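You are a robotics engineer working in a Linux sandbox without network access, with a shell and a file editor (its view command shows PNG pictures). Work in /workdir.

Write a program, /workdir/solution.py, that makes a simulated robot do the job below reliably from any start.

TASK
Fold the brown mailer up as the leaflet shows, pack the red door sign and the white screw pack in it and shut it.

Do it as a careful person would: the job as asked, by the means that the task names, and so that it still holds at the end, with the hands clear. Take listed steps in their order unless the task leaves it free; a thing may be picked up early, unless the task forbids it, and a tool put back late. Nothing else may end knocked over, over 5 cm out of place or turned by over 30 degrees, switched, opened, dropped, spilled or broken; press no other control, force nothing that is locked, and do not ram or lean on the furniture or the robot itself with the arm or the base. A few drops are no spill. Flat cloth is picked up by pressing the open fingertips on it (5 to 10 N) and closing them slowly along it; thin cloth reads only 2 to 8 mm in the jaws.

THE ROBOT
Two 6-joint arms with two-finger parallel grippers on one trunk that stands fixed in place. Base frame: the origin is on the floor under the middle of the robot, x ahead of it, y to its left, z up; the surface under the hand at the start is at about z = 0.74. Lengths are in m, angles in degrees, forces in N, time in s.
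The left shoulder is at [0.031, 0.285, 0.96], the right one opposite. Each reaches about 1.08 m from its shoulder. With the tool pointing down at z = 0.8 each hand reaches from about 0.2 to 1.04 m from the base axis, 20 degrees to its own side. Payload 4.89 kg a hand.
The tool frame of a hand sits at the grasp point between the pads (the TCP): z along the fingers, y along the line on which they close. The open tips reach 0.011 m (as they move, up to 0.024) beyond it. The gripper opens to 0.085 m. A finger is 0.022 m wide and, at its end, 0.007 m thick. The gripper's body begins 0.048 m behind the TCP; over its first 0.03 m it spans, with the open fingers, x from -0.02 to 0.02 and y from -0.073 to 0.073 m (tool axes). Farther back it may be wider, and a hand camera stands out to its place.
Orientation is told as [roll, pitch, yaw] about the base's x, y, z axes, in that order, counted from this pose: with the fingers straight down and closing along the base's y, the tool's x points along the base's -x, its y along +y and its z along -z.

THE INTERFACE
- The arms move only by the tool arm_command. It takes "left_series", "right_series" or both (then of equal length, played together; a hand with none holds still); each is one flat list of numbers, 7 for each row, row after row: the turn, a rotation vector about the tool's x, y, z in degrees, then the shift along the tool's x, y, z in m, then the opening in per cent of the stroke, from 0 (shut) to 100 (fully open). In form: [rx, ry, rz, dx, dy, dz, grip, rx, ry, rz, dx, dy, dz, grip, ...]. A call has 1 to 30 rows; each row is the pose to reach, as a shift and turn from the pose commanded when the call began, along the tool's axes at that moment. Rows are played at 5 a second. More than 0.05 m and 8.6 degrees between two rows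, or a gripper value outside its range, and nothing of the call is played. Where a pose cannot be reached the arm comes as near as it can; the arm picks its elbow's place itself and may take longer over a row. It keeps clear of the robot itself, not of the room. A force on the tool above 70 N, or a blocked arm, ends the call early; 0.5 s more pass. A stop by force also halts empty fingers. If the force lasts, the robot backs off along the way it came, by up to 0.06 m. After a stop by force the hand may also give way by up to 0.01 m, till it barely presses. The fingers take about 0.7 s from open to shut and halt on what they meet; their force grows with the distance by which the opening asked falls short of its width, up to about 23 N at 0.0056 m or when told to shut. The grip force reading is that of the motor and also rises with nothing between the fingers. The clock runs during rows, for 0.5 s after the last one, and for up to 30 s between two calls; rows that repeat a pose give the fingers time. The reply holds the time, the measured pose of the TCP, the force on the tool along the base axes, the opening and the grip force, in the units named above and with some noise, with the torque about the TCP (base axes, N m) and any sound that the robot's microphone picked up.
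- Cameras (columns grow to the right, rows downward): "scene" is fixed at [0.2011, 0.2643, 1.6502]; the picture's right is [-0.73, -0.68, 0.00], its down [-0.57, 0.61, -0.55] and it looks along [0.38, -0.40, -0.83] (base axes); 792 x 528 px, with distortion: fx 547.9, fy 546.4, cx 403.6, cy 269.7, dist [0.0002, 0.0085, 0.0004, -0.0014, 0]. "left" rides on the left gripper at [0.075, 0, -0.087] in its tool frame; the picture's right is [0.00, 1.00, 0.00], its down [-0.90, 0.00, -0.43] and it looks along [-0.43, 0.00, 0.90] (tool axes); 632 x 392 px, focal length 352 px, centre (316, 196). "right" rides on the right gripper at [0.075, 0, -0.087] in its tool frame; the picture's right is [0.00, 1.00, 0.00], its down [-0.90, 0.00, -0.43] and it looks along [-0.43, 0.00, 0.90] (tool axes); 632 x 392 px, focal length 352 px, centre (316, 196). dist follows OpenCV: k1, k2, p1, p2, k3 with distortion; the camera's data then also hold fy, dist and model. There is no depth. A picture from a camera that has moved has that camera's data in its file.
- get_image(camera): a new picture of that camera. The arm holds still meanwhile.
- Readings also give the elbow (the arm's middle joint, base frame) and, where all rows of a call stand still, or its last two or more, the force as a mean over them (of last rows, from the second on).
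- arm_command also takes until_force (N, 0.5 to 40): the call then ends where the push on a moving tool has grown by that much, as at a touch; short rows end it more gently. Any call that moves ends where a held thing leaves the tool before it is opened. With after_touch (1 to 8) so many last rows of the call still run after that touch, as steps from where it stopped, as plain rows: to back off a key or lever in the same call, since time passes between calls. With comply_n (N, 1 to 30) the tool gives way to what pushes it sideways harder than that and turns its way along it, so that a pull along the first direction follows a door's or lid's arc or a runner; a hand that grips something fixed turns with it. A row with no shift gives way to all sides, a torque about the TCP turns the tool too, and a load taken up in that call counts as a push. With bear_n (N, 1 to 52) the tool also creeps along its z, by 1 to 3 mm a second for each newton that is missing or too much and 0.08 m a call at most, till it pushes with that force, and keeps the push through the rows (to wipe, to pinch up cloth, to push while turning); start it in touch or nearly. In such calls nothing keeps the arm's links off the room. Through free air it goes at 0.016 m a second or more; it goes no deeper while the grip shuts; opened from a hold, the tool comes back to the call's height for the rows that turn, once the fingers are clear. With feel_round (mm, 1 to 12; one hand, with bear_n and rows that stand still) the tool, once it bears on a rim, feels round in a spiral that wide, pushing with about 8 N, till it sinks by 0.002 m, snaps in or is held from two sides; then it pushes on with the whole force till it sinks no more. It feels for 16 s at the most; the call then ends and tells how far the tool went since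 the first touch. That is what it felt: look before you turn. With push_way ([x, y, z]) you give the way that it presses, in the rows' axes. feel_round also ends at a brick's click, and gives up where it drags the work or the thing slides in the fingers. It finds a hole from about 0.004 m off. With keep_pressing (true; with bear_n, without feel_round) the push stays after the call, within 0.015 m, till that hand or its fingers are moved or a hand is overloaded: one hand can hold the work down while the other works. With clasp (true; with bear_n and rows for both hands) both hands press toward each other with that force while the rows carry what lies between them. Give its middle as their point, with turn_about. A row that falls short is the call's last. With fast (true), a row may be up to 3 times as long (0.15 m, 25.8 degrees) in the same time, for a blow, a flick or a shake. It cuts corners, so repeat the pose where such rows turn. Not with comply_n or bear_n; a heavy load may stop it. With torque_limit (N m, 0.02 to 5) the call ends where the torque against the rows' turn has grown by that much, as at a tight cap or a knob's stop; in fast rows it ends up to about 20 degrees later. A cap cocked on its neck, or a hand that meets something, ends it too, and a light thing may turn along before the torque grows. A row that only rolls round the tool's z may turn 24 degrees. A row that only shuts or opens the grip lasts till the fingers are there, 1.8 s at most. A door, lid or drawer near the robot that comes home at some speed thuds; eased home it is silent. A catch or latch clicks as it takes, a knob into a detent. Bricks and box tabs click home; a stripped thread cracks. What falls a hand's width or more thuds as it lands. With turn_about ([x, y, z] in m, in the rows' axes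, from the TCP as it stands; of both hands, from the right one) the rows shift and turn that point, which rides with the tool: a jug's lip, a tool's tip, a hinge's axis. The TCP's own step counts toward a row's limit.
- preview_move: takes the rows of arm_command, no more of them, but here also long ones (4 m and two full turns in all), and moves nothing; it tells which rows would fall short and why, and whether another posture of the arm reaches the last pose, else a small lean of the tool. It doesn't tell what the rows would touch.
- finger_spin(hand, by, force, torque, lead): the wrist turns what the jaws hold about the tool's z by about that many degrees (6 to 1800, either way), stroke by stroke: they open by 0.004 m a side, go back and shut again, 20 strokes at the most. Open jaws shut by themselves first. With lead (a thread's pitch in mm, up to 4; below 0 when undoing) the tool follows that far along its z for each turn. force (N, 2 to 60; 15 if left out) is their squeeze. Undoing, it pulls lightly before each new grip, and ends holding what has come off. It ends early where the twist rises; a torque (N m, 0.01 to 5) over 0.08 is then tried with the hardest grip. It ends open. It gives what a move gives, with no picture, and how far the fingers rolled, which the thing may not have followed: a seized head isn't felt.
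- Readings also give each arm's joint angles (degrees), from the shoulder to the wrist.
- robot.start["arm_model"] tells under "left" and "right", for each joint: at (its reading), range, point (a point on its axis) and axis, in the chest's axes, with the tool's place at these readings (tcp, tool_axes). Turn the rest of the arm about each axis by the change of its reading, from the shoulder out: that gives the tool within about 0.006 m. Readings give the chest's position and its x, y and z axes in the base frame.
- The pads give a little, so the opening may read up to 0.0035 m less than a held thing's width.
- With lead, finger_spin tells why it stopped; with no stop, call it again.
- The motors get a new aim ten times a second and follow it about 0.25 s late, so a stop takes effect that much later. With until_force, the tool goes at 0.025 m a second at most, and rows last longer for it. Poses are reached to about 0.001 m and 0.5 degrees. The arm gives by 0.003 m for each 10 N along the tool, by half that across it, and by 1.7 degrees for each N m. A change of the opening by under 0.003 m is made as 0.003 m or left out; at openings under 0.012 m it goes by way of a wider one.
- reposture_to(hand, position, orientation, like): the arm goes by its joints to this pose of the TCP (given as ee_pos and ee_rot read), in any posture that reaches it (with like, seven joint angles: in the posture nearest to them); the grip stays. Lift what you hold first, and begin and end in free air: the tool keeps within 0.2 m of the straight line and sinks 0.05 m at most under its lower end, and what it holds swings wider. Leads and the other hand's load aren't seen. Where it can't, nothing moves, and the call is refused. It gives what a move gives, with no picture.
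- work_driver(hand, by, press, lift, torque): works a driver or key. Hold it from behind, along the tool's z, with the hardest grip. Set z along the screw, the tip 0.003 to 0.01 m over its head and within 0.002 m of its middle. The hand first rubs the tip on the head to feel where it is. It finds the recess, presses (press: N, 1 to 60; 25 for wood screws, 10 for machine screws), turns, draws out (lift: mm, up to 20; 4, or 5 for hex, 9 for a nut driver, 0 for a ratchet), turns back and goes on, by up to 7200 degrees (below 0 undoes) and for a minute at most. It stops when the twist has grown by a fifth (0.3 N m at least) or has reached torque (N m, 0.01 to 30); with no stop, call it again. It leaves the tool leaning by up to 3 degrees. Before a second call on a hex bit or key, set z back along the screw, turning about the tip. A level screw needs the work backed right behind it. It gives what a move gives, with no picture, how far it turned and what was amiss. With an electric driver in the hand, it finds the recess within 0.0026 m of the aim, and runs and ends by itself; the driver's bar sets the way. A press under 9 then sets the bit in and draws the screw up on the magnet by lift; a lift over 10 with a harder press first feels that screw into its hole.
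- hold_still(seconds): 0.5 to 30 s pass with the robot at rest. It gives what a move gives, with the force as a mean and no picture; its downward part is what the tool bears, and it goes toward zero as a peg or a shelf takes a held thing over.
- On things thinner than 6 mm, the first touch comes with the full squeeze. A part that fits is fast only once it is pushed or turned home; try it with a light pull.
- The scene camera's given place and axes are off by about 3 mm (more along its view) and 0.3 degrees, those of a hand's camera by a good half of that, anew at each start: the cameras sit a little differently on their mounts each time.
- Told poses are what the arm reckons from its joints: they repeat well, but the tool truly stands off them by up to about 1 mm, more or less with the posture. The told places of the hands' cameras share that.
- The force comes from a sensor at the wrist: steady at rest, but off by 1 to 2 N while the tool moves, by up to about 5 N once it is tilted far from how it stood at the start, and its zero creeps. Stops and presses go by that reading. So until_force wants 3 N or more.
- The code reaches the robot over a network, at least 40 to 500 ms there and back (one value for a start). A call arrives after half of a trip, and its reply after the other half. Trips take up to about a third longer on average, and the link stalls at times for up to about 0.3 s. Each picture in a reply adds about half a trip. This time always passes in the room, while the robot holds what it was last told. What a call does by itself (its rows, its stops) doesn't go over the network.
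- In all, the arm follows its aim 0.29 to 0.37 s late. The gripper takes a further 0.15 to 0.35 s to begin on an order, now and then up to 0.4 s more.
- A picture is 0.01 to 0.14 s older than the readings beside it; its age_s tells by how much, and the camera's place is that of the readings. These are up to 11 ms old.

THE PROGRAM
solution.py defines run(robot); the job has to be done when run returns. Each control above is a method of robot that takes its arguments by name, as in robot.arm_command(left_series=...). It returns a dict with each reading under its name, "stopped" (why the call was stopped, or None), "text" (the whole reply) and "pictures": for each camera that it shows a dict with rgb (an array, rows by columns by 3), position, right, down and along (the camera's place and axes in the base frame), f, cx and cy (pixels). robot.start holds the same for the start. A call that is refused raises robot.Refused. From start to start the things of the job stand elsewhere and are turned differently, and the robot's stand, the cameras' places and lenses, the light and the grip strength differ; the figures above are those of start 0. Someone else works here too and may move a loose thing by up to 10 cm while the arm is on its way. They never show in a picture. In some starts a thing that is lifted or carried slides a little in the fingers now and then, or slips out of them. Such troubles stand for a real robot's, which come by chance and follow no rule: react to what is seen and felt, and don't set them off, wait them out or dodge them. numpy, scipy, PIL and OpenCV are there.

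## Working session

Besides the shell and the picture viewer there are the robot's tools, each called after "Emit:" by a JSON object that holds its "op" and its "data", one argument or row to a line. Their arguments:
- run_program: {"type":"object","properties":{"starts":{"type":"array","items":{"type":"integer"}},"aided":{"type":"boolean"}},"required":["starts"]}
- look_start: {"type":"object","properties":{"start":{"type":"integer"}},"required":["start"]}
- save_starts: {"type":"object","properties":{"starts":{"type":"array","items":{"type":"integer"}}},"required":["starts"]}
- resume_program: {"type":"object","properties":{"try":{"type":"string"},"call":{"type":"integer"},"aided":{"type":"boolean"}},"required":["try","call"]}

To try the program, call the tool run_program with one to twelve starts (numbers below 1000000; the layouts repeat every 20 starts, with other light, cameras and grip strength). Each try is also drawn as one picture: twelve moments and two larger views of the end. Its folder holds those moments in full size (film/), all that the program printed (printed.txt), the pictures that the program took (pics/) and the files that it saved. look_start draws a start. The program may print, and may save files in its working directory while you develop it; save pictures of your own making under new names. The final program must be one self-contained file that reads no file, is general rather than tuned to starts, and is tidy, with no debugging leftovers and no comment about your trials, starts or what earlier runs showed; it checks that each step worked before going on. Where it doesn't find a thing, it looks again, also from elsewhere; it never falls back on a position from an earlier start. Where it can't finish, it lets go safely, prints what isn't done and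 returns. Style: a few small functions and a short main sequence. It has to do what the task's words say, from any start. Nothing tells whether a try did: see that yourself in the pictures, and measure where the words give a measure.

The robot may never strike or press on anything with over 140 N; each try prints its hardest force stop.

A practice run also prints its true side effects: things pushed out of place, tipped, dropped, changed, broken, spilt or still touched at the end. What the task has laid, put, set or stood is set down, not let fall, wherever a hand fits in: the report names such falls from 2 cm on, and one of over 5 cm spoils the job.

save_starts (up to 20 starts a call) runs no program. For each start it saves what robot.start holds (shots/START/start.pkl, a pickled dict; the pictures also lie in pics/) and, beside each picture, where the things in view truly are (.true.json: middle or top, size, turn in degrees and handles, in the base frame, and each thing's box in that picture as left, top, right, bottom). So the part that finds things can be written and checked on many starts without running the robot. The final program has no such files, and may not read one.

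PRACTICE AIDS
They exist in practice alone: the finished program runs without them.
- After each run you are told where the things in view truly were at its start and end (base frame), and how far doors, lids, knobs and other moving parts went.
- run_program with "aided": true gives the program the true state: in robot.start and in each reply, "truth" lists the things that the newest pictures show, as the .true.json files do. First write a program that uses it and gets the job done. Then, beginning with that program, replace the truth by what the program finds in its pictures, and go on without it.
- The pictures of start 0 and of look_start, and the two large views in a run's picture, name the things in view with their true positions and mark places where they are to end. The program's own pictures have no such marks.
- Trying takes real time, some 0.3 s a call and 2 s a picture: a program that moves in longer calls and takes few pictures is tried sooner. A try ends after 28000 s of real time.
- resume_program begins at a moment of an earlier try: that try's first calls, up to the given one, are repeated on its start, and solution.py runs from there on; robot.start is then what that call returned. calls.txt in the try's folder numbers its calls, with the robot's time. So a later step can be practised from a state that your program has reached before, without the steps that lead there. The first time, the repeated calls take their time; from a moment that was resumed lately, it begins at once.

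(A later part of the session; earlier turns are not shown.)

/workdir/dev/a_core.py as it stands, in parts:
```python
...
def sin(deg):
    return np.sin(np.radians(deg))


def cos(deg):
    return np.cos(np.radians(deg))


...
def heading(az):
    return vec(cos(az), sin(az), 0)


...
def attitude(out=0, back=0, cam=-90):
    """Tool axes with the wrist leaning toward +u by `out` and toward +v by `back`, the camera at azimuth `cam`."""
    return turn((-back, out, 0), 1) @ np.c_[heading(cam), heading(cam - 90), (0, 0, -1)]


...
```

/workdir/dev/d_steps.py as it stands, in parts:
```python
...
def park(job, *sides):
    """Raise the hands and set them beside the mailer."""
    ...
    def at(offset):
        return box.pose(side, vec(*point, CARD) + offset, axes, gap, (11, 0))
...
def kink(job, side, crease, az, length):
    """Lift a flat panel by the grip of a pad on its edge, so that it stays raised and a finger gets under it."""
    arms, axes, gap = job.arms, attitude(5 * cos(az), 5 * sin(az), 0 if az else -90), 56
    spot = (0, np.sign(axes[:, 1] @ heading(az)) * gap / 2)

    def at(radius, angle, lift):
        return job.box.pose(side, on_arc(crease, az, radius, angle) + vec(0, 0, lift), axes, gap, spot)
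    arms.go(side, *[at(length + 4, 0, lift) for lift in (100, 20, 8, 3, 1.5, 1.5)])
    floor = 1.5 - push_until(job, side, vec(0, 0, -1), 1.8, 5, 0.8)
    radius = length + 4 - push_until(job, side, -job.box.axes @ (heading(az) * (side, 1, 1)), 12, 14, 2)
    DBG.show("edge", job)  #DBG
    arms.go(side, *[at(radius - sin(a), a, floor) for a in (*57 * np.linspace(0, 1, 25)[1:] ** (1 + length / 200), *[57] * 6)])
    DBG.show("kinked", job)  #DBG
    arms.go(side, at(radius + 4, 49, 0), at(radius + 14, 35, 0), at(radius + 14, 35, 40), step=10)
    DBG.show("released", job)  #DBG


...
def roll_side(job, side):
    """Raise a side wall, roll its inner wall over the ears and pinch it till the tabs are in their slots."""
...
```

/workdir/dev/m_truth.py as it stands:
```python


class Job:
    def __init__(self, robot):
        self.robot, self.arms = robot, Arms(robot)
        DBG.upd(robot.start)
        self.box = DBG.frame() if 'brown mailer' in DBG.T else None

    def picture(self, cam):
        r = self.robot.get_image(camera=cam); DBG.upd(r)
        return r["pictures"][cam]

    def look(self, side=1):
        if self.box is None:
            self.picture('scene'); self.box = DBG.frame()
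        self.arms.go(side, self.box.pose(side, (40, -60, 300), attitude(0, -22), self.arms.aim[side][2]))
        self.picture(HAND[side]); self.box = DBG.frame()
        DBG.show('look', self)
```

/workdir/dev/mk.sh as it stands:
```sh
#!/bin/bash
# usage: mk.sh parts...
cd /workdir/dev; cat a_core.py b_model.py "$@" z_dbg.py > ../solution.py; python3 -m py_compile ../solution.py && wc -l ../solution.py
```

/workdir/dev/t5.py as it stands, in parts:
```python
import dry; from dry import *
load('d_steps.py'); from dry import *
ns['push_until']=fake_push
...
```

Emit:
{"op": "resume_program", "data": {
  "try": "023_start3",
  "call": 101,
  "aided": true
}}

```text
start 3: the program ran to its end; ended at 480 s after 123 calls; force stops 0; side effects: none; picture: runs/028_start3/film.png
truly, at the start (base frame, m): brown mailer middle [0.486, -0.084, 0.741], turned -88.0 degrees; red door sign middle [0.502, 0.289, 0.748], turned 66.0 degrees; brown mailer inside top [0.49, -0.084, 0.743], turned -88.0 degrees; white screw pack middle [0.503, -0.363, 0.748], turned -127.0 degrees; brown mailer right inner wall middle [0.491, -0.278, 0.741], turned to 0.0 degrees (shut 90.0, open 0.0); brown mailer right wall top middle [0.491, -0.245, 0.741], turned to 0.0 degrees (shut 90.0, open 0.0); brown mailer left lid wing middle [0.66, 0.029, 0.741], turned to 0.0 degrees (shut 90.0, open 0.0); brown mailer right outer wall middle [0.49, -0.212, 0.741], turned to -0.0 degrees (shut 90.0, open 0.0); brown mailer right back ear middle [0.577, -0.203, 0.741], turned to 0.0 degrees (shut 90.0, open 0.0); brown mailer left back ear middle [0.57, 0.039, 0.741], turned to 0.0 degrees (shut 90.0, open 0.0); brown mailer left inner wall middle [0.481, 0.109, 0.741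], turned to 0.0 degrees (shut 90.0, open 0.0); brown mailer right front ear middle [0.402, -0.208, 0.741], turned to -0.0 degrees (shut 90.0, open 0.0); brown mailer right lid wing middle [0.666, -0.188, 0.741], turned to 0.0 degrees (shut 90.0, open 0.0); brown mailer left wall top middle [0.482, 0.076, 0.741], turned to 0.0 degrees (shut 90.0, open 0.0); brown mailer left outer wall middle [0.483, 0.044, 0.741], turned to -0.0 degrees (shut 90.0, open 0.0); orange t-shirt middle [0.647, -0.69, 0.775], its own corners (two of the hem, then the upper outer ends) [[0.567, -0.685, 0.742], [0.642, -0.667, 0.741], [0.664, -0.788, 0.741], [0.587, -0.617, 0.743]], the middle of its top edge [0.739, -0.742, 0.742], 17% lying open
truly, at the end (base frame, m): brown mailer middle [0.541, -0.088, 0.741], turned -90.0 degrees; red door sign middle [0.502, 0.289, 0.748], turned 66.0 degrees; brown mailer inside top [0.545, -0.088, 0.743], turned -90.0 degrees; white screw pack middle [0.503, -0.363, 0.748], turned -127.0 degrees; brown mailer right lid wing middle [0.619, -0.197, 0.857], turned to 0.1 degrees (shut 90.0, open 0.0); brown mailer left lid wing middle [0.619, 0.021, 0.857], turned to 0.1 degrees (shut 90.0, open 0.0); brown mailer left inner wall middle [0.541, 0.105, 0.742], turned to 0.7 degrees (shut 90.0, open 0.0); brown mailer right inner wall middle [0.54, -0.281, 0.742], turned to 0.6 degrees (shut 90.0, open 0.0); brown mailer left wall top middle [0.541, 0.073, 0.742], turned to 0.5 degrees (shut 90.0, open 0.0); brown mailer right wall top middle [0.54, -0.249, 0.742], turned to 0.5 degrees (shut 90.0, open 0.0); brown mailer left front ear middle [0.503, 0.008, 0.773], turned to 87.5 degrees (shut 90.0, open 0.0); brown mailer right front ear middle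 [0.503, -0.184, 0.773], turned to 86.9 degrees (shut 90.0, open 0.0); brown mailer left outer wall middle [0.541, 0.04, 0.742], turned to 0.1 degrees (shut 90.0, open 0.0); brown mailer right outer wall middle [0.54, -0.216, 0.742], turned to 0.1 degrees (shut 90.0, open 0.0); brown mailer left back ear middle [0.581, 0.008, 0.775], turned to 86.2 degrees (shut 90.0, open 0.0); brown mailer right back ear middle [0.581, -0.185, 0.775], turned to 86.4 degrees (shut 90.0, open 0.0)
truly, parts that move: brown mailer right inner wall turns from 90 (shut) to 0 (open) degrees: 0 at the start, 0 to 8.7 on the way, 0.6 at the end; brown mailer right wall top turns from 90 (shut) to 0 (open) degrees: 0 at the start, -1.1 to 8.7 on the way, 0.5 at the end; brown mailer left lid wing turns from 90 (shut) to 0 (open) degrees: 0 at the start, 0 to 0.1 on the way, 0.1 at the end; brown mailer right outer wall turns from 90 (shut) to 0 (open) degrees: -0 at the start, -0 to 4.7 on the way, 0.1 at the end; brown mailer right back ear turns from 90 (shut) to 0 (open) degrees: 0 at the start, 0 to 86.6 on the way, 86.4 at the end; brown mailer left back ear turns from 90 (shut) to 0 (open) degrees: 0 at the start, 0 to 86.4 on the way, 86.2 at the end; brown mailer left inner wall turns from 90 (shut) to 0 (open) degrees: 0 at the start, 0 to 8.2 on the way, 0.7 at the end; brown mailer right front ear turns from 90 (shut) to 0 (open) degrees: -0 at the start, -0 to 87.1 on the way, 86.9 at the end
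```

```bash
cd /workdir; cat $(ls -d runs/* | tail -1)/log.txt | cut -c1-220
```

```text
look t262 L[-259.7,-40.3,199.4] F[-0.0,0.2,-0.5] g0.0 R[40.6,-59.6,300.0] F[0.7,2.2,0.6] g84.8 | d[0.0,0.0] 0.0 front=82 lbe=86 lfe=88 lt=-1 lid=9 rbe=87 rfe=87 tuck=27
hold t272 L[-30.7,-2.1,6.8] F[-2.7,-6.1,27.0] g0.0 R[260.0,-40.6,199.2] F[0.2,0.3,1.1] g84.8 | d[0.2,-0.3] -0.2 back=76
floor 0.7 edge 217.37154972628406
1 (5, 0, 0, 1, (0.7, 2.2, 4.3)) F0 [11.9 -0.3  2.1] tip [220.5  -0.5   0.4] -> edge h 15.6 of 16.0 [0.1, 7.5, 7.6] [ 8.3 -0.3  2. ]
1 (5, 0, 0, 2, (0.7, 2.2, 4.3)) F0 [11.1  1.1  1.7] tip [2.206e+02 1.000e-01 3.000e-01] -> edge h 17.7 of 16.0 [-0.0, 8.7, 8.7] [9.9 1.1 2.4]
1 (5, 0, 0, 1, (0.5, 1, 1.5)) F0 [11.6 -0.8  1.6] tip [220.5   0.    0.3] -> edge h 16.5 of 16.0 [0.3, 7.8, 7.7] [ 8.3 -0.2  1.3]
1 (5, 0, 0, 2, (4, 8, 12)) F0 [11.8 -1.   2.3] tip [ 2.203e+02 -2.000e-01  3.000e-01] -> edge h 17.1 of 16.0 [-0.0, 8.3, 8.5] [10.  -1.2  2.4]
1 (5, 1.5, 0, 1, (0.7, 2.2, 4.3)) F0 [ 6.7 -0.3  2.1] tip [2.206e+02 1.000e-01 4.000e-01] -> edge h 16.7 of 16.0 [3.0, 5.2, 4.9] [6.2 2.3 0.7]
1 (5, 1.5, 0, 2, (0.7, 2.2, 4.3)) F0 [8.2 0.2 2.2] tip [2.205e+02 1.000e-01 3.000e-01] -> edge h 16.6 of 16.0 [1.7, 6.4, 6.3] [8.4 0.3 1. ]
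1 (5, -1.5, 0, 1, (0.7, 2.2, 4.3)) F0 [15.   0.6  1.1] tip [2.202e+02 1.000e-01 5.000e-01] -> edge h 17.4 of 16.0 [-0.0, 8.4, 8.7] [11.   1.6  2.5]
1 (0, 0, 0, 1, (0.7, 2.2, 4.3)) F0 [4.7 0.  7.7] tip [218.5   0.6   2.8] -> edge h -0.0 of 16.0 [0.0, -0.3, 0.3] [0.4 0.4 0. ]
   ! ['stopped in row 5 (right hand): the held thing left the tool; the commanded pose is now the measured one']
1 (-4, 0, 0, 1, (0.7, 2.2, 4.3)) F0 [ 1.8 -2.7 10.6] tip [ 2.177e+02 -2.000e-01  3.200e+00] -> edge h 0.3 of 16.0 [0.0, -0.2, 0.5] [0.5 0.4 0.5]
1 (10, 0, 0, 1, (0.7, 2.2, 4.3)) F0 [ 7.  -0.6  1.7] tip [2.202e+02 1.000e-01 9.000e-01] -> edge h 16.4 of 16.0 [2.3, 5.7, 5.5] [5.4 1.6 0.6]
1 (16, 0, 0, 1, (0.7, 2.2, 4.3)) F0 [7.1 1.5 1.8] tip [220.    0.7   1.4] -> edge h 17.4 of 16.0 [4.0, 4.5, 4.2] [5.3 1.8 0.8]
1 (24, 0, 0, 1, (0.7, 2.2, 4.3)) F0 [ 6.2 -1.1  5.1] tip [220.1   0.3   2. ] -> edge h 15.7 of 16.0 [3.5, 4.2, 3.9] [4.6 0.5 0.4]
1 (5, 0, -1.5, 1, (0.7, 2.2, 4.3)) F0 [ 8.7 -0.4  3. ] tip [2.204e+02 2.000e-01 5.000e-01] -> edge h 16.6 of 14.5 [1.9, 6.3, 6.0] [ 7.1 -0.7  1.3]
1 (16, 1.5, 0, 1, (4, 8, 12)) F0 [3.7 0.3 2.2] tip [2.205e+02 1.000e-01 1.300e+00] -> edge h 16.5 of 16.0 [4.7, 3.4, 3.0] [3.4 0.4 0.2]
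1 (5, 0, 0, 1, (0.7, 2.2, 4.3)) F0 [8.8 0.3 0.5] tip [ 2.206e+02 -2.000e-01  7.000e-01] -> edge h 17.1 of 16.0 [1.5, 6.9, 6.7] [ 5.7 -0.1  1.3]
hold t376 L[-259.8,-40.0,200.1] F[0.1,1.0,-1.0] g0.0 R[30.3,-1.7,6.3] F[0.8,-6.4,28.6] g0.0 | d[0.2,0.8] -0.3 
floor -0.9000000000000004 edge 215.62828184792465
-1 (5, 0, 0, 1, (0.7, 2.2, 4.3)) F0 [-12.8   0.8   3.3] tip [-220.3    0.9    0.9] -> edge h 14.3 of 16.0 [-0.0, 6.9, 7.1] [-9.3  1.8  0.5]
-1 (5, 0, 0, 2, (0.7, 2.2, 4.3)) F0 [-12.   -0.8   3.4] tip [-220.1    1.     0.8] -> edge h 16.4 of 16.0 [-0.0, 7.9, 8.2] [-12.    1.6   0.3]
-1 (5, 0, 0, 1, (0.5, 1, 1.5)) F0 [-10.7   0.5   3.9] tip [-220.    1.    1.] -> edge h 15.8 of 16.0 [1.2, 6.5, 6.4] [-9.1  1.6  0.1]
-1 (5, 0, 0, 2, (4, 8, 12)) F0 [-11.    0.8   3.7] tip [-220.     1.     0.8] -> edge h 15.5 of 16.0 [-0.0, 7.5, 7.7] [-11.1   1.7   0.2]
-1 (5, 1.5, 0, 1, (0.7, 2.2, 4.3)) F0 [-7.1  2.   2.9] tip [-220.2    1.6    0.9] -> edge h 15.5 of 16.0 [3.1, 4.5, 4.2] [-5.7  2.9 -0.2]
-1 (5, 1.5, 0, 2, (0.7, 2.2, 4.3)) F0 [-8.2  0.7  3.6] tip [-219.9    1.3    1.2] -> edge h 15.3 of 16.0 [2.0, 5.5, 5.3] [-8.8  0.9 -1. ]
-1 (5, -1.5, 0, 1, (0.7, 2.2, 4.3)) F0 [-14.7   0.8   3.7] tip [-219.9    1.2    0.9] -> edge h 15.5 of 16.0 [-0.0, 7.5, 7.7] [-11.3   0.6   0.5]
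   ! ['stopped in row 6 (left hand): the held thing left the tool; the commanded pose is now the measured one']
-1 (0, 0, 0, 1, (0.7, 2.2, 4.3)) F0 [-12.4  -1.    6.2] tip [-220.3    1.3    1.3] -> edge h 3.4 of 16.0 [0.7, 0.9, 1.0] [ 0.2  0.2 -0.5]
   ! ['stopped in row 7 (left hand): the held thing left the tool; the commanded pose is now the measured one']
-1 (-4, 0, 0, 1, (0.7, 2.2, 4.3)) F0 [-7.7 -1.7  8.5] tip [-219.2   -0.     3. ] -> edge h 2.0 of 16.0 [0.0, 0.9, 1.0] [-0.2  1.2 -1.3]
-1 (10, 0, 0, 1, (0.7, 2.2, 4.3)) F0 [-5.9 -0.3  3.1] tip [-2.18e+02 -1.00e-01  1.20e+00] -> edge h 15.9 of 16.0 [2.7, 5.1, 4.8] [-5.8  0.1 -0.5]
-1 (16, 0, 0, 1, (0.7, 2.2, 4.3)) F0 [-7.1 -2.   6.6] tip [-2.18e+02  1.00e-01  1.80e+00] -> edge h 14.8 of 16.0 [2.0, 5.3, 5.0] [-6.  -0.5 -0.6]
-1 (24, 0, 0, 1, (0.7, 2.2, 4.3)) F0 [-7.2 -0.1  7.2] tip [-218.1    0.4    2.6] -> edge h 14.4 of 16.0 [2.1, 5.0, 4.7] [-6.8  2.3 -0.3]
-1 (5, 0, -1.5, 1, (0.7, 2.2, 4.3)) F0 [-7.8  0.7  5.1] tip [-218.6    0.4    1. ] -> edge h 14.8 of 14.5 [3.0, 4.2, 4.0] [-7.4  1.7  0. ]
-1 (16, 1.5, 0, 1, (4, 8, 12)) F0 [-4.   0.9  6.2] tip [-2.187e+02  1.000e-01  1.900e+00] -> edge h 14.4 of 16.0 [3.9, 3.1, 2.8] [-4.3 -0.2 -0.4]
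-1 (5, 0, 0, 1, (0.7, 2.2, 4.3)) F0 [-7.1  0.5  2.9] tip [-2.184e+02 -2.000e-01  7.000e-01] -> edge h 16.1 of 16.0 [2.5, 5.4, 5.1] [-7.8  0.4 -0.2]
```

```bash
cd /workdir/dev; python3 - <<'E'
s=open('d_steps.py').read()
s=s.replace("attitude(5 * cos(az), 5 * sin(az), 0 if az else -90)","attitude(12 * cos(az), 12 * sin(az), 0 if az else -90)")
s=s.replace("(heading(az) * (side, 1, 1)), 12, 14, 2)","(heading(az) * (side, 1, 1)), 9.5, 14, 2)")
s=s.replace("at(radius - sin(a), a, floor)","at(radius - 1.4 * min(a / 8, 1), a, floor)").replace("** (1 + length / 200)","** 1.3")
s=s.replace("for lift in (100, 20, 8, 3, 1.5, 1.5)])\n    floor = 1.5 -","for lift in (100, 20, 8, 3, 2, 2)])\n    floor = 2 -")
open('d_steps.py','w').write(s)
E
cat > r2.py <<'E'


def run(robot):
    job = Job(robot)
    job.look(); park(job, 1)
    for side in (1, -1):
        roll_side(job, side)
        job.look()
        park(job, 1)
E
./mk.sh d_steps.py m_truth.py r2.py
```

```text
424 ../solution.py
```

Emit:
{"op": "resume_program", "data": {
  "try": "023_start3",
  "call": 101,
  "aided": true
}}

```text
start 3: the program ran to its end; ended at 406 s after 78 calls; force stops 0; side effects: none; picture: runs/029_start3/film.png
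truly, at the start (base frame, m): brown mailer middle [0.486, -0.084, 0.741], turned -88.0 degrees; red door sign middle [0.502, 0.289, 0.748], turned 66.0 degrees; brown mailer inside top [0.49, -0.084, 0.743], turned -88.0 degrees; white screw pack middle [0.503, -0.363, 0.748], turned -127.0 degrees; brown mailer right inner wall middle [0.491, -0.278, 0.741], turned to 0.0 degrees (shut 90.0, open 0.0); brown mailer right wall top middle [0.491, -0.245, 0.741], turned to 0.0 degrees (shut 90.0, open 0.0); brown mailer left lid wing middle [0.66, 0.029, 0.741], turned to 0.0 degrees (shut 90.0, open 0.0); brown mailer right outer wall middle [0.49, -0.212, 0.741], turned to -0.0 degrees (shut 90.0, open 0.0); brown mailer right back ear middle [0.577, -0.203, 0.741], turned to 0.0 degrees (shut 90.0, open 0.0); brown mailer left back ear middle [0.57, 0.039, 0.741], turned to 0.0 degrees (shut 90.0, open 0.0); brown mailer left inner wall middle [0.481, 0.109, 0.741], turned to 0.0 degrees (shut 90.0, open 0.0); brown mailer right front ear middle [0.402, -0.208, 0.741], turned to -0.0 degrees (shut 90.0, open 0.0); brown mailer right lid wing middle [0.666, -0.188, 0.741], turned to 0.0 degrees (shut 90.0, open 0.0); brown mailer left wall top middle [0.482, 0.076, 0.741], turned to 0.0 degrees (shut 90.0, open 0.0); brown mailer left outer wall middle [0.483, 0.044, 0.741], turned to -0.0 degrees (shut 90.0, open 0.0); orange t-shirt middle [0.647, -0.69, 0.775], its own corners (two of the hem, then the upper outer ends) [[0.567, -0.685, 0.742], [0.642, -0.667, 0.741], [0.664, -0.788, 0.741], [0.587, -0.617, 0.743]], the middle of its top edge [0.739, -0.742, 0.742], 17% lying open
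truly, at the end (base frame, m): brown mailer middle [0.54, -0.086, 0.741], turned -90.0 degrees; red door sign middle [0.502, 0.289, 0.748], turned 66.0 degrees; brown mailer inside top [0.544, -0.086, 0.743], turned -90.0 degrees; white screw pack middle [0.503, -0.363, 0.748], turned -127.0 degrees; brown mailer right lid wing middle [0.618, -0.196, 0.857], turned to 0.1 degrees (shut 90.0, open 0.0); brown mailer left lid wing middle [0.619, 0.022, 0.857], turned to 0.1 degrees (shut 90.0, open 0.0); brown mailer left inner wall middle [0.541, 0.107, 0.743], turned to -1.5 degrees (shut 90.0, open 0.0); brown mailer right inner wall middle [0.539, -0.28, 0.742], turned to -1.0 degrees (shut 90.0, open 0.0); brown mailer right wall top middle [0.539, -0.247, 0.743], turned to -1.0 degrees (shut 90.0, open 0.0); brown mailer left wall top middle [0.541, 0.074, 0.742], turned to 1.9 degrees (shut 90.0, open 0.0); brown mailer right front ear middle [0.504, -0.183, 0.772], turned to 87.1 degrees (shut 90.0, open 0.0); brown mailer left front ear middle [0.505, 0.01, 0.772], turned to 87.7 degrees (shut 90.0, open 0.0); brown mailer right outer wall middle [0.539, -0.214, 0.742], turned to 1.0 degrees (shut 90.0, open 0.0); brown mailer left outer wall middle [0.541, 0.042, 0.742], turned to 0.5 degrees (shut 90.0, open 0.0); brown mailer right back ear middle [0.58, -0.183, 0.775], turned to 86.5 degrees (shut 90.0, open 0.0); brown mailer left back ear middle [0.581, 0.01, 0.775], turned to 86.3 degrees (shut 90.0, open 0.0)
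truly, parts that move: brown mailer right inner wall turns from 90 (shut) to 0 (open) degrees: 0 at the start, -1.3 to 1 on the way, -1 at the end; brown mailer right wall top turns from 90 (shut) to 0 (open) degrees: 0 at the start, -1.3 to 0 on the way, -1 at the end; brown mailer left lid wing turns from 90 (shut) to 0 (open) degrees: 0 at the start, 0 to 0.1 on the way, 0.1 at the end; brown mailer right outer wall turns from 90 (shut) to 0 (open) degrees: -0 at the start, -0 to 1.3 on the way, 1 at the end; brown mailer right back ear turns from 90 (shut) to 0 (open) degrees: 0 at the start, 0 to 86.6 on the way, 86.5 at the end; brown mailer left back ear turns from 90 (shut) to 0 (open) degrees: 0 at the start, 0 to 86.4 on the way, 86.3 at the end; brown mailer left inner wall turns from 90 (shut) to 0 (open) degrees: 0 at the start, -1.6 to 0.9 on the way, -1.5 at the end; brown mailer right front ear turns from 90 (shut) to 0 (open) degrees: -0 at the start, -0 to 90.7 on the way, 87.1 at the end
```

```bash
cd /workdir; cat $(ls -d runs/* | tail -1)/log.txt | cut -c1-220
```

```text
look t262 L[-259.7,-40.3,199.4] F[-0.0,0.2,-0.5] g0.0 R[40.6,-59.6,300.0] F[0.7,2.2,0.6] g84.8 | d[0.0,0.0] 0.0 front=82 lbe=86 lfe=88 lt=-1 lid=9 rbe=87 rfe=87 tuck=27
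hold t272 L[-30.7,-2.0,6.8] F[-2.6,-6.4,26.9] g0.0 R[260.0,-40.4,199.4] F[0.8,0.6,0.9] g84.8 | d[0.2,-0.3] -0.2 back=76
edge t280 L[-30.7,-1.7,6.8] F[-2.8,-5.8,27.0] g0.0 R[192.5,-0.1,6.8] F[9.2,0.1,2.6] g57.2 | d[0.2,-0.1] -0.3 ri=1 rt=-1
kinked t287 L[-30.7,-1.5,6.8] F[-2.7,-5.3,26.6] g0.0 R[135.4,-0.1,105.0] F[0.5,0.5,0.7] g55.9 | d[0.3,0.0] -0.4 ro=1
released t290 L[-30.7,-1.4,6.8] F[-2.3,-5.0,26.5] g0.0 R[181.0,-0.3,121.1] F[-0.1,0.9,0.1] g55.9 | d[0.1,0.1] -0.4 ri=-1
roll t294 L[-30.7,-1.2,7.1] F[-2.1,-4.9,26.6] g0.0 R[205.2,-8.6,10.5] F[0.6,0.7,0.4] g0.0 | d[0.2,0.0] -0.4 
roll t296 L[-30.7,-1.2,7.1] F[-2.1,-4.9,26.4] g0.0 R[186.6,-8.5,46.9] F[0.3,0.5,0.3] g0.0 | d[0.2,0.0] -0.4 
roll t297 L[-30.6,-1.1,7.1] F[-2.2,-4.8,26.5] g0.0 R[170.4,-8.0,68.5] F[-0.2,0.6,0.0] g0.0 | d[0.2,0.0] -0.4 
roll t299 L[-30.6,-1.1,7.1] F[-2.2,-4.6,26.3] g0.0 R[182.2,-7.1,63.6] F[-0.0,0.9,1.2] g80.1 | d[0.2,0.2] -0.3 
roll t301 L[-30.6,-1.1,7.1] F[-1.9,-4.8,26.1] g0.0 R[155.7,-6.7,70.8] F[-0.1,0.4,0.3] g80.1 | d[0.2,0.2] -0.3 
roll t302 L[-30.6,-1.0,7.1] F[-1.8,-4.5,25.9] g0.0 R[128.8,-6.9,70.8] F[0.8,0.7,0.5] g80.1 | d[0.2,0.2] -0.3 
roll t304 L[-30.6,-1.0,7.1] F[-1.4,-4.2,26.4] g0.0 R[115.0,-7.0,66.3] F[0.1,0.8,0.8] g80.1 | d[0.3,0.2] -0.3 
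roll t305 L[-30.6,-1.0,7.1] F[-1.3,-4.2,26.0] g0.0 R[100.7,-6.8,57.7] F[0.4,1.1,0.5] g80.1 | d[0.3,0.2] -0.3 
roll t306 L[-30.6,-1.0,7.1] F[-1.4,-4.4,25.7] g0.0 R[90.8,-6.7,45.2] F[-0.0,0.8,0.5] g80.1 | d[0.3,0.3] -0.4 
roll t308 L[-30.5,-0.9,7.1] F[-1.6,-3.8,25.7] g0.0 R[77.3,-7.6,51.3] F[0.4,1.2,0.0] g48.1 | d[0.3,0.3] -0.5 
roll t310 L[-30.5,-0.9,7.1] F[-1.7,-4.0,26.4] g0.0 R[77.7,-7.2,44.3] F[1.1,1.2,1.0] g45.2 | d[0.3,0.3] -0.5 
roll t311 L[-30.5,-0.9,7.1] F[-2.0,-3.6,25.8] g0.0 R[80.3,-8.2,36.3] F[0.3,1.0,0.2] g39.3 | d[0.3,0.3] -0.4 
roll t313 L[-30.5,-0.9,7.1] F[-1.2,-3.4,26.1] g0.0 R[85.2,-7.8,27.9] F[0.9,1.0,0.2] g29.1 | d[0.3,0.3] -0.4 
roll t314 L[-30.5,-0.8,7.1] F[-1.7,-3.7,26.0] g0.0 R[90.1,-8.4,25.2] F[0.3,1.4,0.7] g19.2 | d[0.5,0.3] -0.4 
roll t316 L[-30.5,-0.8,7.1] F[-1.8,-3.5,26.2] g0.0 R[93.8,-8.2,23.6] F[-0.1,1.0,0.3] g13.3 | d[0.5,0.3] -0.4 
shut t318 L[-30.5,-0.8,7.1] F[-1.5,-3.8,26.0] g0.0 R[94.5,-8.1,22.9] F[1.6,1.5,0.3] g3.1 | d[0.5,0.6] -0.5 rfe=91
down t319 L[-30.5,-0.8,7.1] F[-1.6,-3.2,26.1] g0.0 R[94.6,-6.8,20.0] F[2.0,4.4,11.5] g3.1 | d[0.5,0.7] -0.5 front=85
open t321 L[-30.5,-0.7,7.1] F[-1.4,-3.4,26.1] g0.0 R[94.3,-8.6,22.9] F[0.5,1.0,0.2] g26.0 | d[0.5,0.7] -0.5 rfe=87
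look t330 L[-260.0,-42.0,201.7] F[0.5,0.2,-0.2] g0.0 R[39.9,-60.0,299.2] F[0.6,2.2,0.5] g26.0 | d[0.0,0.0] 0.0 
hold t340 L[-259.9,-42.4,201.9] F[0.4,0.0,-0.6] g0.0 R[28.8,-1.6,6.2] F[0.9,-6.0,28.7] g0.0 | d[0.1,-0.0] -0.1 
edge t352 L[-191.8,-0.1,6.9] F[-10.7,0.0,3.7] g57.7 R[28.8,-1.1,6.2] F[1.1,-4.7,27.9] g0.0 | d[0.2,0.6] -0.1 
kinked t359 L[-135.5,-0.3,102.7] F[-0.3,-0.2,-0.9] g55.9 R[29.0,-1.1,6.4] F[1.0,-4.2,28.4] g0.0 | d[0.3,0.8] -0.0 lt=2
released t363 L[-179.0,0.1,120.8] F[0.0,-0.3,-1.1] g55.9 R[29.0,-1.0,6.4] F[1.0,-3.8,28.4] g0.0 | d[0.3,0.9] -0.0 li=-2
roll t367 L[-206.9,-7.3,12.5] F[0.4,-0.2,-0.7] g0.0 R[28.9,-0.9,6.4] F[1.1,-4.2,29.1] g0.0 | d[0.3,0.8] -0.0 
roll t369 L[-188.1,-8.0,48.1] F[-0.1,0.1,-0.6] g0.0 R[28.9,-0.9,6.4] F[0.7,-3.1,27.9] g0.0 | d[0.3,0.8] -0.0 
roll t370 L[-172.2,-8.0,70.1] F[0.4,-0.2,-0.9] g0.0 R[28.9,-0.9,6.4] F[0.5,-3.2,27.6] g0.0 | d[0.3,0.7] -0.0 
roll t372 L[-183.0,-6.7,65.4] F[0.6,-0.1,-0.5] g80.1 R[28.9,-0.8,6.4] F[0.8,-3.5,28.4] g0.0 | d[0.2,0.8] -0.0 
roll t374 L[-157.4,-6.5,71.7] F[-0.1,-0.1,-0.5] g80.1 R[28.9,-0.8,6.4] F[1.1,-3.6,28.4] g0.0 | d[0.1,0.7] -0.0 
roll t375 L[-130.3,-6.6,72.1] F[0.3,-0.4,-0.7] g80.1 R[28.9,-0.8,6.4] F[0.6,-3.2,27.9] g0.0 | d[0.1,1.1] 0.0 
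roll t376 L[-116.6,-6.6,67.7] F[-0.2,-0.3,-0.8] g80.1 R[28.9,-0.7,6.4] F[0.5,-3.2,28.6] g0.0 | d[0.1,1.1] 0.0 
roll t378 L[-102.7,-6.1,58.9] F[0.3,0.0,-0.6] g80.1 R[28.9,-0.7,6.4] F[0.6,-2.9,28.1] g0.0 | d[0.1,1.1] 0.0 
roll t379 L[-91.8,-7.0,45.8] F[0.3,-0.2,-0.8] g80.1 R[28.9,-0.7,6.4] F[1.1,-3.3,28.6] g0.0 | d[0.1,1.1] 0.0 
roll t381 L[-78.9,-6.8,52.3] F[0.2,-0.1,-1.3] g47.6 R[28.9,-0.7,6.4] F[0.6,-2.8,27.6] g0.0 | d[0.2,1.1] -0.0 
roll t382 L[-78.8,-7.4,44.5] F[0.9,0.0,-0.5] g44.7 R[28.9,-0.6,6.4] F[0.4,-2.5,28.1] g0.0 | d[0.1,1.1] 0.0 
roll t384 L[-81.8,-7.9,36.4] F[0.5,0.3,-0.6] g38.7 R[28.9,-0.6,6.4] F[0.8,-2.6,28.4] g0.0 | d[0.1,1.1] 0.0 
roll t386 L[-86.5,-7.7,29.3] F[1.0,0.3,-1.7] g28.9 R[28.9,-0.6,6.4] F[0.6,-2.2,28.2] g0.0 | d[0.1,1.1] 0.0 
roll t387 L[-91.3,-8.2,26.0] F[0.1,-0.6,-0.2] g18.7 R[28.9,-0.6,6.4] F[1.2,-2.1,28.4] g0.0 | d[0.1,1.1] 0.0 
roll t389 L[-95.5,-7.8,24.2] F[0.5,0.6,-0.8] g12.7 R[29.0,-0.6,6.5] F[0.7,-2.1,28.1] g0.0 | d[0.1,1.1] 0.0 
shut t391 L[-95.7,-8.0,23.6] F[2.7,-0.9,-0.8] g3.1 R[29.0,-0.5,6.5] F[0.7,-1.7,28.0] g0.0 | d[0.1,1.1] 0.0 lfe=89
down t392 L[-95.2,-7.2,21.5] F[2.2,-0.6,9.2] g3.1 R[29.0,-0.5,6.5] F[0.9,-1.7,28.2] g0.0 | d[0.1,1.1] 0.0 front=87
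open t394 L[-96.2,-8.1,23.4] F[0.8,0.3,-1.6] g26.0 R[28.9,-0.5,6.5] F[0.7,-2.2,27.9] g0.0 | d[0.1,1.1] 0.0 front=85 lfe=88
look t403 L[-260.4,-40.5,200.2] F[0.1,0.5,-1.5] g26.0 R[40.3,-61.0,299.5] F[0.8,1.9,0.4] g0.0 | d[0.0,0.0] 0.0 
```

```bash
cd /workdir/dev; ls -la; cat mk.sh; cat a_core.py; cat b_model.py
```

```text
total 108
drwxr-xr-x 2 agent agent 4096 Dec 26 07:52 .
drwxr-xr-x 8 agent agent 4096 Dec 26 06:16 ..
-rw-r--r-- 1 agent agent 5880 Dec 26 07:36 a_core.py
-rw-r--r-- 1 agent agent 2150 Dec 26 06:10 b_model.py
-rw-r--r-- 1 agent agent 4937 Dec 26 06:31 check.py
-rw-r--r-- 1 agent agent 8056 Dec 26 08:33 d_steps.py
-rw-r--r-- 1 agent agent 3216 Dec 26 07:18 dry.py
-rw-r--r-- 1 agent agent 1182 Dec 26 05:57 e1.py
-rw-r--r-- 1 agent agent 1188 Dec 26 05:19 lib0.py
-rw-r--r-- 1 agent agent 4747 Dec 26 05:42 lib1.py
-rw-r--r-- 1 agent agent  622 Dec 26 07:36 m_truth.py
-rwxr-xr-x 1 agent agent  171 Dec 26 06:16 mk.sh
-rw-r--r-- 1 agent agent  434 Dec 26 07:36 r1.py
-rw-r--r-- 1 agent agent  162 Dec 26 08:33 r2.py
-rw-r--r-- 1 agent agent  832 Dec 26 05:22 rect.py
-rw-r--r-- 1 agent agent  980 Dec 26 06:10 t1.py
-rw-r--r-- 1 agent agent 1584 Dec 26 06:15 t2.py
-rw-r--r-- 1 agent agent 1425 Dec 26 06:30 t3.py
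-rw-r--r-- 1 agent agent  686 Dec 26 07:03 t4.py
-rw-r--r-- 1 agent agent  782 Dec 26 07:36 t5.py
-rw-r--r-- 1 agent agent  483 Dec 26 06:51 t6.py
-rw-r--r-- 1 agent agent  676 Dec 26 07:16 t7.py
-rw-r--r-- 1 agent agent 2873 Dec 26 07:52 z_dbg.py
#!/bin/bash
# usage: mk.sh parts...
cd /workdir/dev; cat a_core.py b_model.py "$@" z_dbg.py > ../solution.py; python3 -m py_compile ../solution.py && wc -l ../solution.py
"""Fold a roll-end mailer, pack a door sign and a screw pack in it and shut it.

Lengths are in mm and angles in degrees. The mailer's frame has its origin on the table under the
middle of the mailer's floor: u runs to the right, v toward the lid, h up. Azimuths count from +u.
A `side` is +1 for the right hand and -1 for the left; moves are written for the right and mirrored.
"""
from contextlib import contextmanager

import cv2
import numpy as np
from scipy import ndimage, optimize
from scipy.spatial.transform import Rotation

HAND = {1: "right", -1: "left"}
CARD = 2.7                # thickness of the card
MID = CARD / 2            # height of the creases' axes over the table


class Failed(Exception):
    """A step did not work and cannot be made good."""


def vec(*a):
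    return np.array(a, float)


def sin(deg):
    return np.sin(np.radians(deg))


def cos(deg):
    return np.cos(np.radians(deg))


def turn(axis, deg):
    return Rotation.from_rotvec(np.asarray(axis, float) * deg, degrees=True).as_matrix()


def yawed(deg):
    return turn((0, 0, 1), deg)


def heading(az):
    return vec(cos(az), sin(az), 0)


# ---------------------------------------------------------------- moving the hands

def tip_reach(gap):
    """How far the fingertips stand beyond the TCP at this opening."""
    return 23.8 - 0.95 * (56.9 - np.sqrt(57.15 ** 2 - (gap / 2 - 5) ** 2))


def attitude(out=0, back=0, cam=-90):
    """Tool axes with the wrist leaning toward +u by `out` and toward +v by `back`, the camera at azimuth `cam`."""
    return turn((-back, out, 0), 1) @ np.c_[heading(cam), heading(cam - 90), (0, 0, -1)]


class Frame:
    """A place and turn on the table."""

    def __init__(self, x, y, z, yaw):
        self.origin, self.yaw, self.axes = vec(x, y, z), yaw, yawed(yaw)

    def world(self, p):
        return np.asarray(p, float) @ self.axes.T + self.origin

    def local(self, p):
        return (p - self.origin) @ self.axes

    def pose(self, side, point, axes, gap=0, at=(0, 0)):
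        """TCP pose that puts the spot `at` (tool x, y) of the fingertips' plane on `point`."""
        mirror = np.diag([side, 1, 1])
        tcp = np.asarray(point, float) - axes @ vec(*at, tip_reach(gap))
        return self.world(mirror @ tcp), self.axes @ mirror @ axes @ np.diag([1, side, 1]), gap


class Arms:
    """Plays waypoints (TCP, axes, opening) and keeps track of the commanded poses."""

    def __init__(self, robot):
        self.robot, self.reading = robot, robot.start
        self.aim = {s: self.measured(s) for s in HAND}

    def measured(self, side):
        r, hand = self.reading, HAND[side]
        axes = Rotation.from_euler("xyz", r[hand + "_ee_rot"], degrees=True).as_matrix() @ np.diag([-1, 1, -1])
        return vec(*r[hand + "_ee_pos"]) * 1000, axes, float(np.clip(r[hand + "_width"] * 1000, 0, 85))

    def force(self, side):
        return vec(*self.reading[HAND[side] + "_force"])

    def rows(self, paths, step):
        """Cut the hands' waypoints into rows that are played together."""
        last, rows = {s: self.aim[s] for s in paths}, {s: [] for s in paths}
        for k in range(max(map(len, paths.values()))):
            goal = {s: path[min(k, len(path) - 1)] for s, path in paths.items()}
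            spin = {s: Rotation.from_matrix(last[s][1].T @ goal[s][1]).as_rotvec(degrees=True) for s in paths}
            n = int(np.ceil(max(max(np.linalg.norm(goal[s][0] - last[s][0]) / step, np.linalg.norm(spin[s]) / 8, 0.5)
                                for s in paths)))
            for s in paths:
                (p, axes, gap), (p1, _, gap1) = last[s], goal[s]
                rows[s] += [(p + (p1 - p) * t, axes @ turn(spin[s], t), gap + (gap1 - gap) * t)
                            for t in np.arange(1, n + 1) / n]
            last = goal
        return rows

    def move(self, paths, step=40, **options):
        """Move the hands {side: waypoints} by at most `step` a row; tells why the move was stopped, if it was."""
        rows = self.rows(paths, step)
        for first in range(0, len(rows[next(iter(rows))]), 30):
            series = {}
            for s in rows:
                p0, axes0, _ = self.aim[s]
                series[HAND[s] + "_series"] = [
                    float(x) for p, axes, gap in rows[s][first:first + 30]
                    for x in (*Rotation.from_matrix(axes0.T @ axes).as_rotvec(degrees=True),
                              *(axes0.T @ (p - p0) / 1000), np.clip(gap / 0.85, 0, 100))]
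                self.aim[s] = rows[s][first:first + 30][-1]
            self.reading = self.robot.arm_command(**series, **options)
            DBG.reply(self, rows)  #DBG
            why = self.reading["stopped"]
            if "out of reach" in self.reading["text"]:
                why = "a place is out of reach"
            if why:
                meant, self.aim = self.aim, {s: self.measured(s)[:2] + self.aim[s][2:] for s in HAND}
                if "until_force" in options and self.reading["stopped"]:
                    return why
                if "left the tool" not in why:
                    raise Failed("a move was stopped: " + why)
                done = first + np.argmin(sum(np.linalg.norm([p - self.aim[s][0] for p, _, _ in rows[s][first:first + 30]],
                                                            axis=1) for s in rows))
                return self.move({s: rows[s][done:] if s in rows else [meant[s]] for s in HAND}, step * 1.01, **options)
        return None

    def go(self, side, *waypoints, **options):
        return self.move({side: waypoints}, **options)

    def shifted(self, side, shift, gap=None):
        p, axes, old_gap = self.aim[side]
        return p + shift, axes, old_gap if gap is None else gap

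    def wait(self, seconds):
        self.reading = self.robot.hold_still(seconds=seconds)
        DBG.reply(self, {})  #DBG


# ---------------------------------------------------------------- the mailer's shape

def both_halves(outline):
    return outline + [(-u, v) for u, v in outline[::-1]]


def build_panels():
    """Panels of the blank, parents first: name -> (parent, point of its crease, azimuth it extends to, outline)."""
    ear = [(95, 62), (145, 62), (148.5, 66), (148.5, 99), (123, 113), (95, 115)]
    panels = {
        "floor": (None, (0, 0), 0, both_halves([(98.3, -59), (98.3, 59)])),
        "front": ("floor", (0, -59), -90, both_halves([(5, -107), (12, -117.6), (95, -117.6), (95, -59)])),
        "back": ("floor", (0, 59), 90, both_halves([(95, 59), (95, 118)])),
        "lid": ("back", (0, 118), 90, both_halves([(87, 118), (87, 232.4)])),
        "tuck": ("lid", (0, 232.4), 90, both_halves([(82.5, 232.4), (82, 266), (76, 279), (64, 284.6)]))}
    for side, hand in HAND.items():
        for name, parent, u, outline in (
                ("front ear", "front", 95, [(u, -v) for u, v in ear]),
                ("back ear", "back", 95, ear),
                ("wing", "lid", 87, [(87, 120), (97, 122), (108, 128), (120, 140), (131, 157), (136.5, 168),
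                                     (136.5, 208), (87, 226)]),
                ("outer", "floor", 98.3, [(98.3, -59.5), (157.4, -59.5), (157.4, 59.5), (98.3, 59.5)]),
                ("top", hand + " outer", 157.4, [(157.4, -57), (164.1, -57), (164.1, 57), (157.4, 57)]),
                ("inner", hand + " top", 164.1, [(164.1, -56.5), (220, -53.5), (220, 53.5), (164.1, 56.5)])):
            panels[hand + " " + name] = (parent, (side * u, 0), 90 - 90 * side, [(side * a, b) for a, b in outline])
    return panels


PANELS = build_panels()


def placed_panels(folds):
    """Turn and shift of each panel in the mailer's frame, for these fold angles."""
    placed = {None: (np.eye(3), np.zeros(3))}
    for name, (parent, crease, az, _) in PANELS.items():
        axes, shift = placed[parent]
        fold, pivot = turn(heading(az - 90), folds.get(name, 0)), vec(*crease, MID)
        placed[name] = axes @ fold, shift + axes @ (pivot - fold @ pivot)
    del placed[None]
    return placed
```

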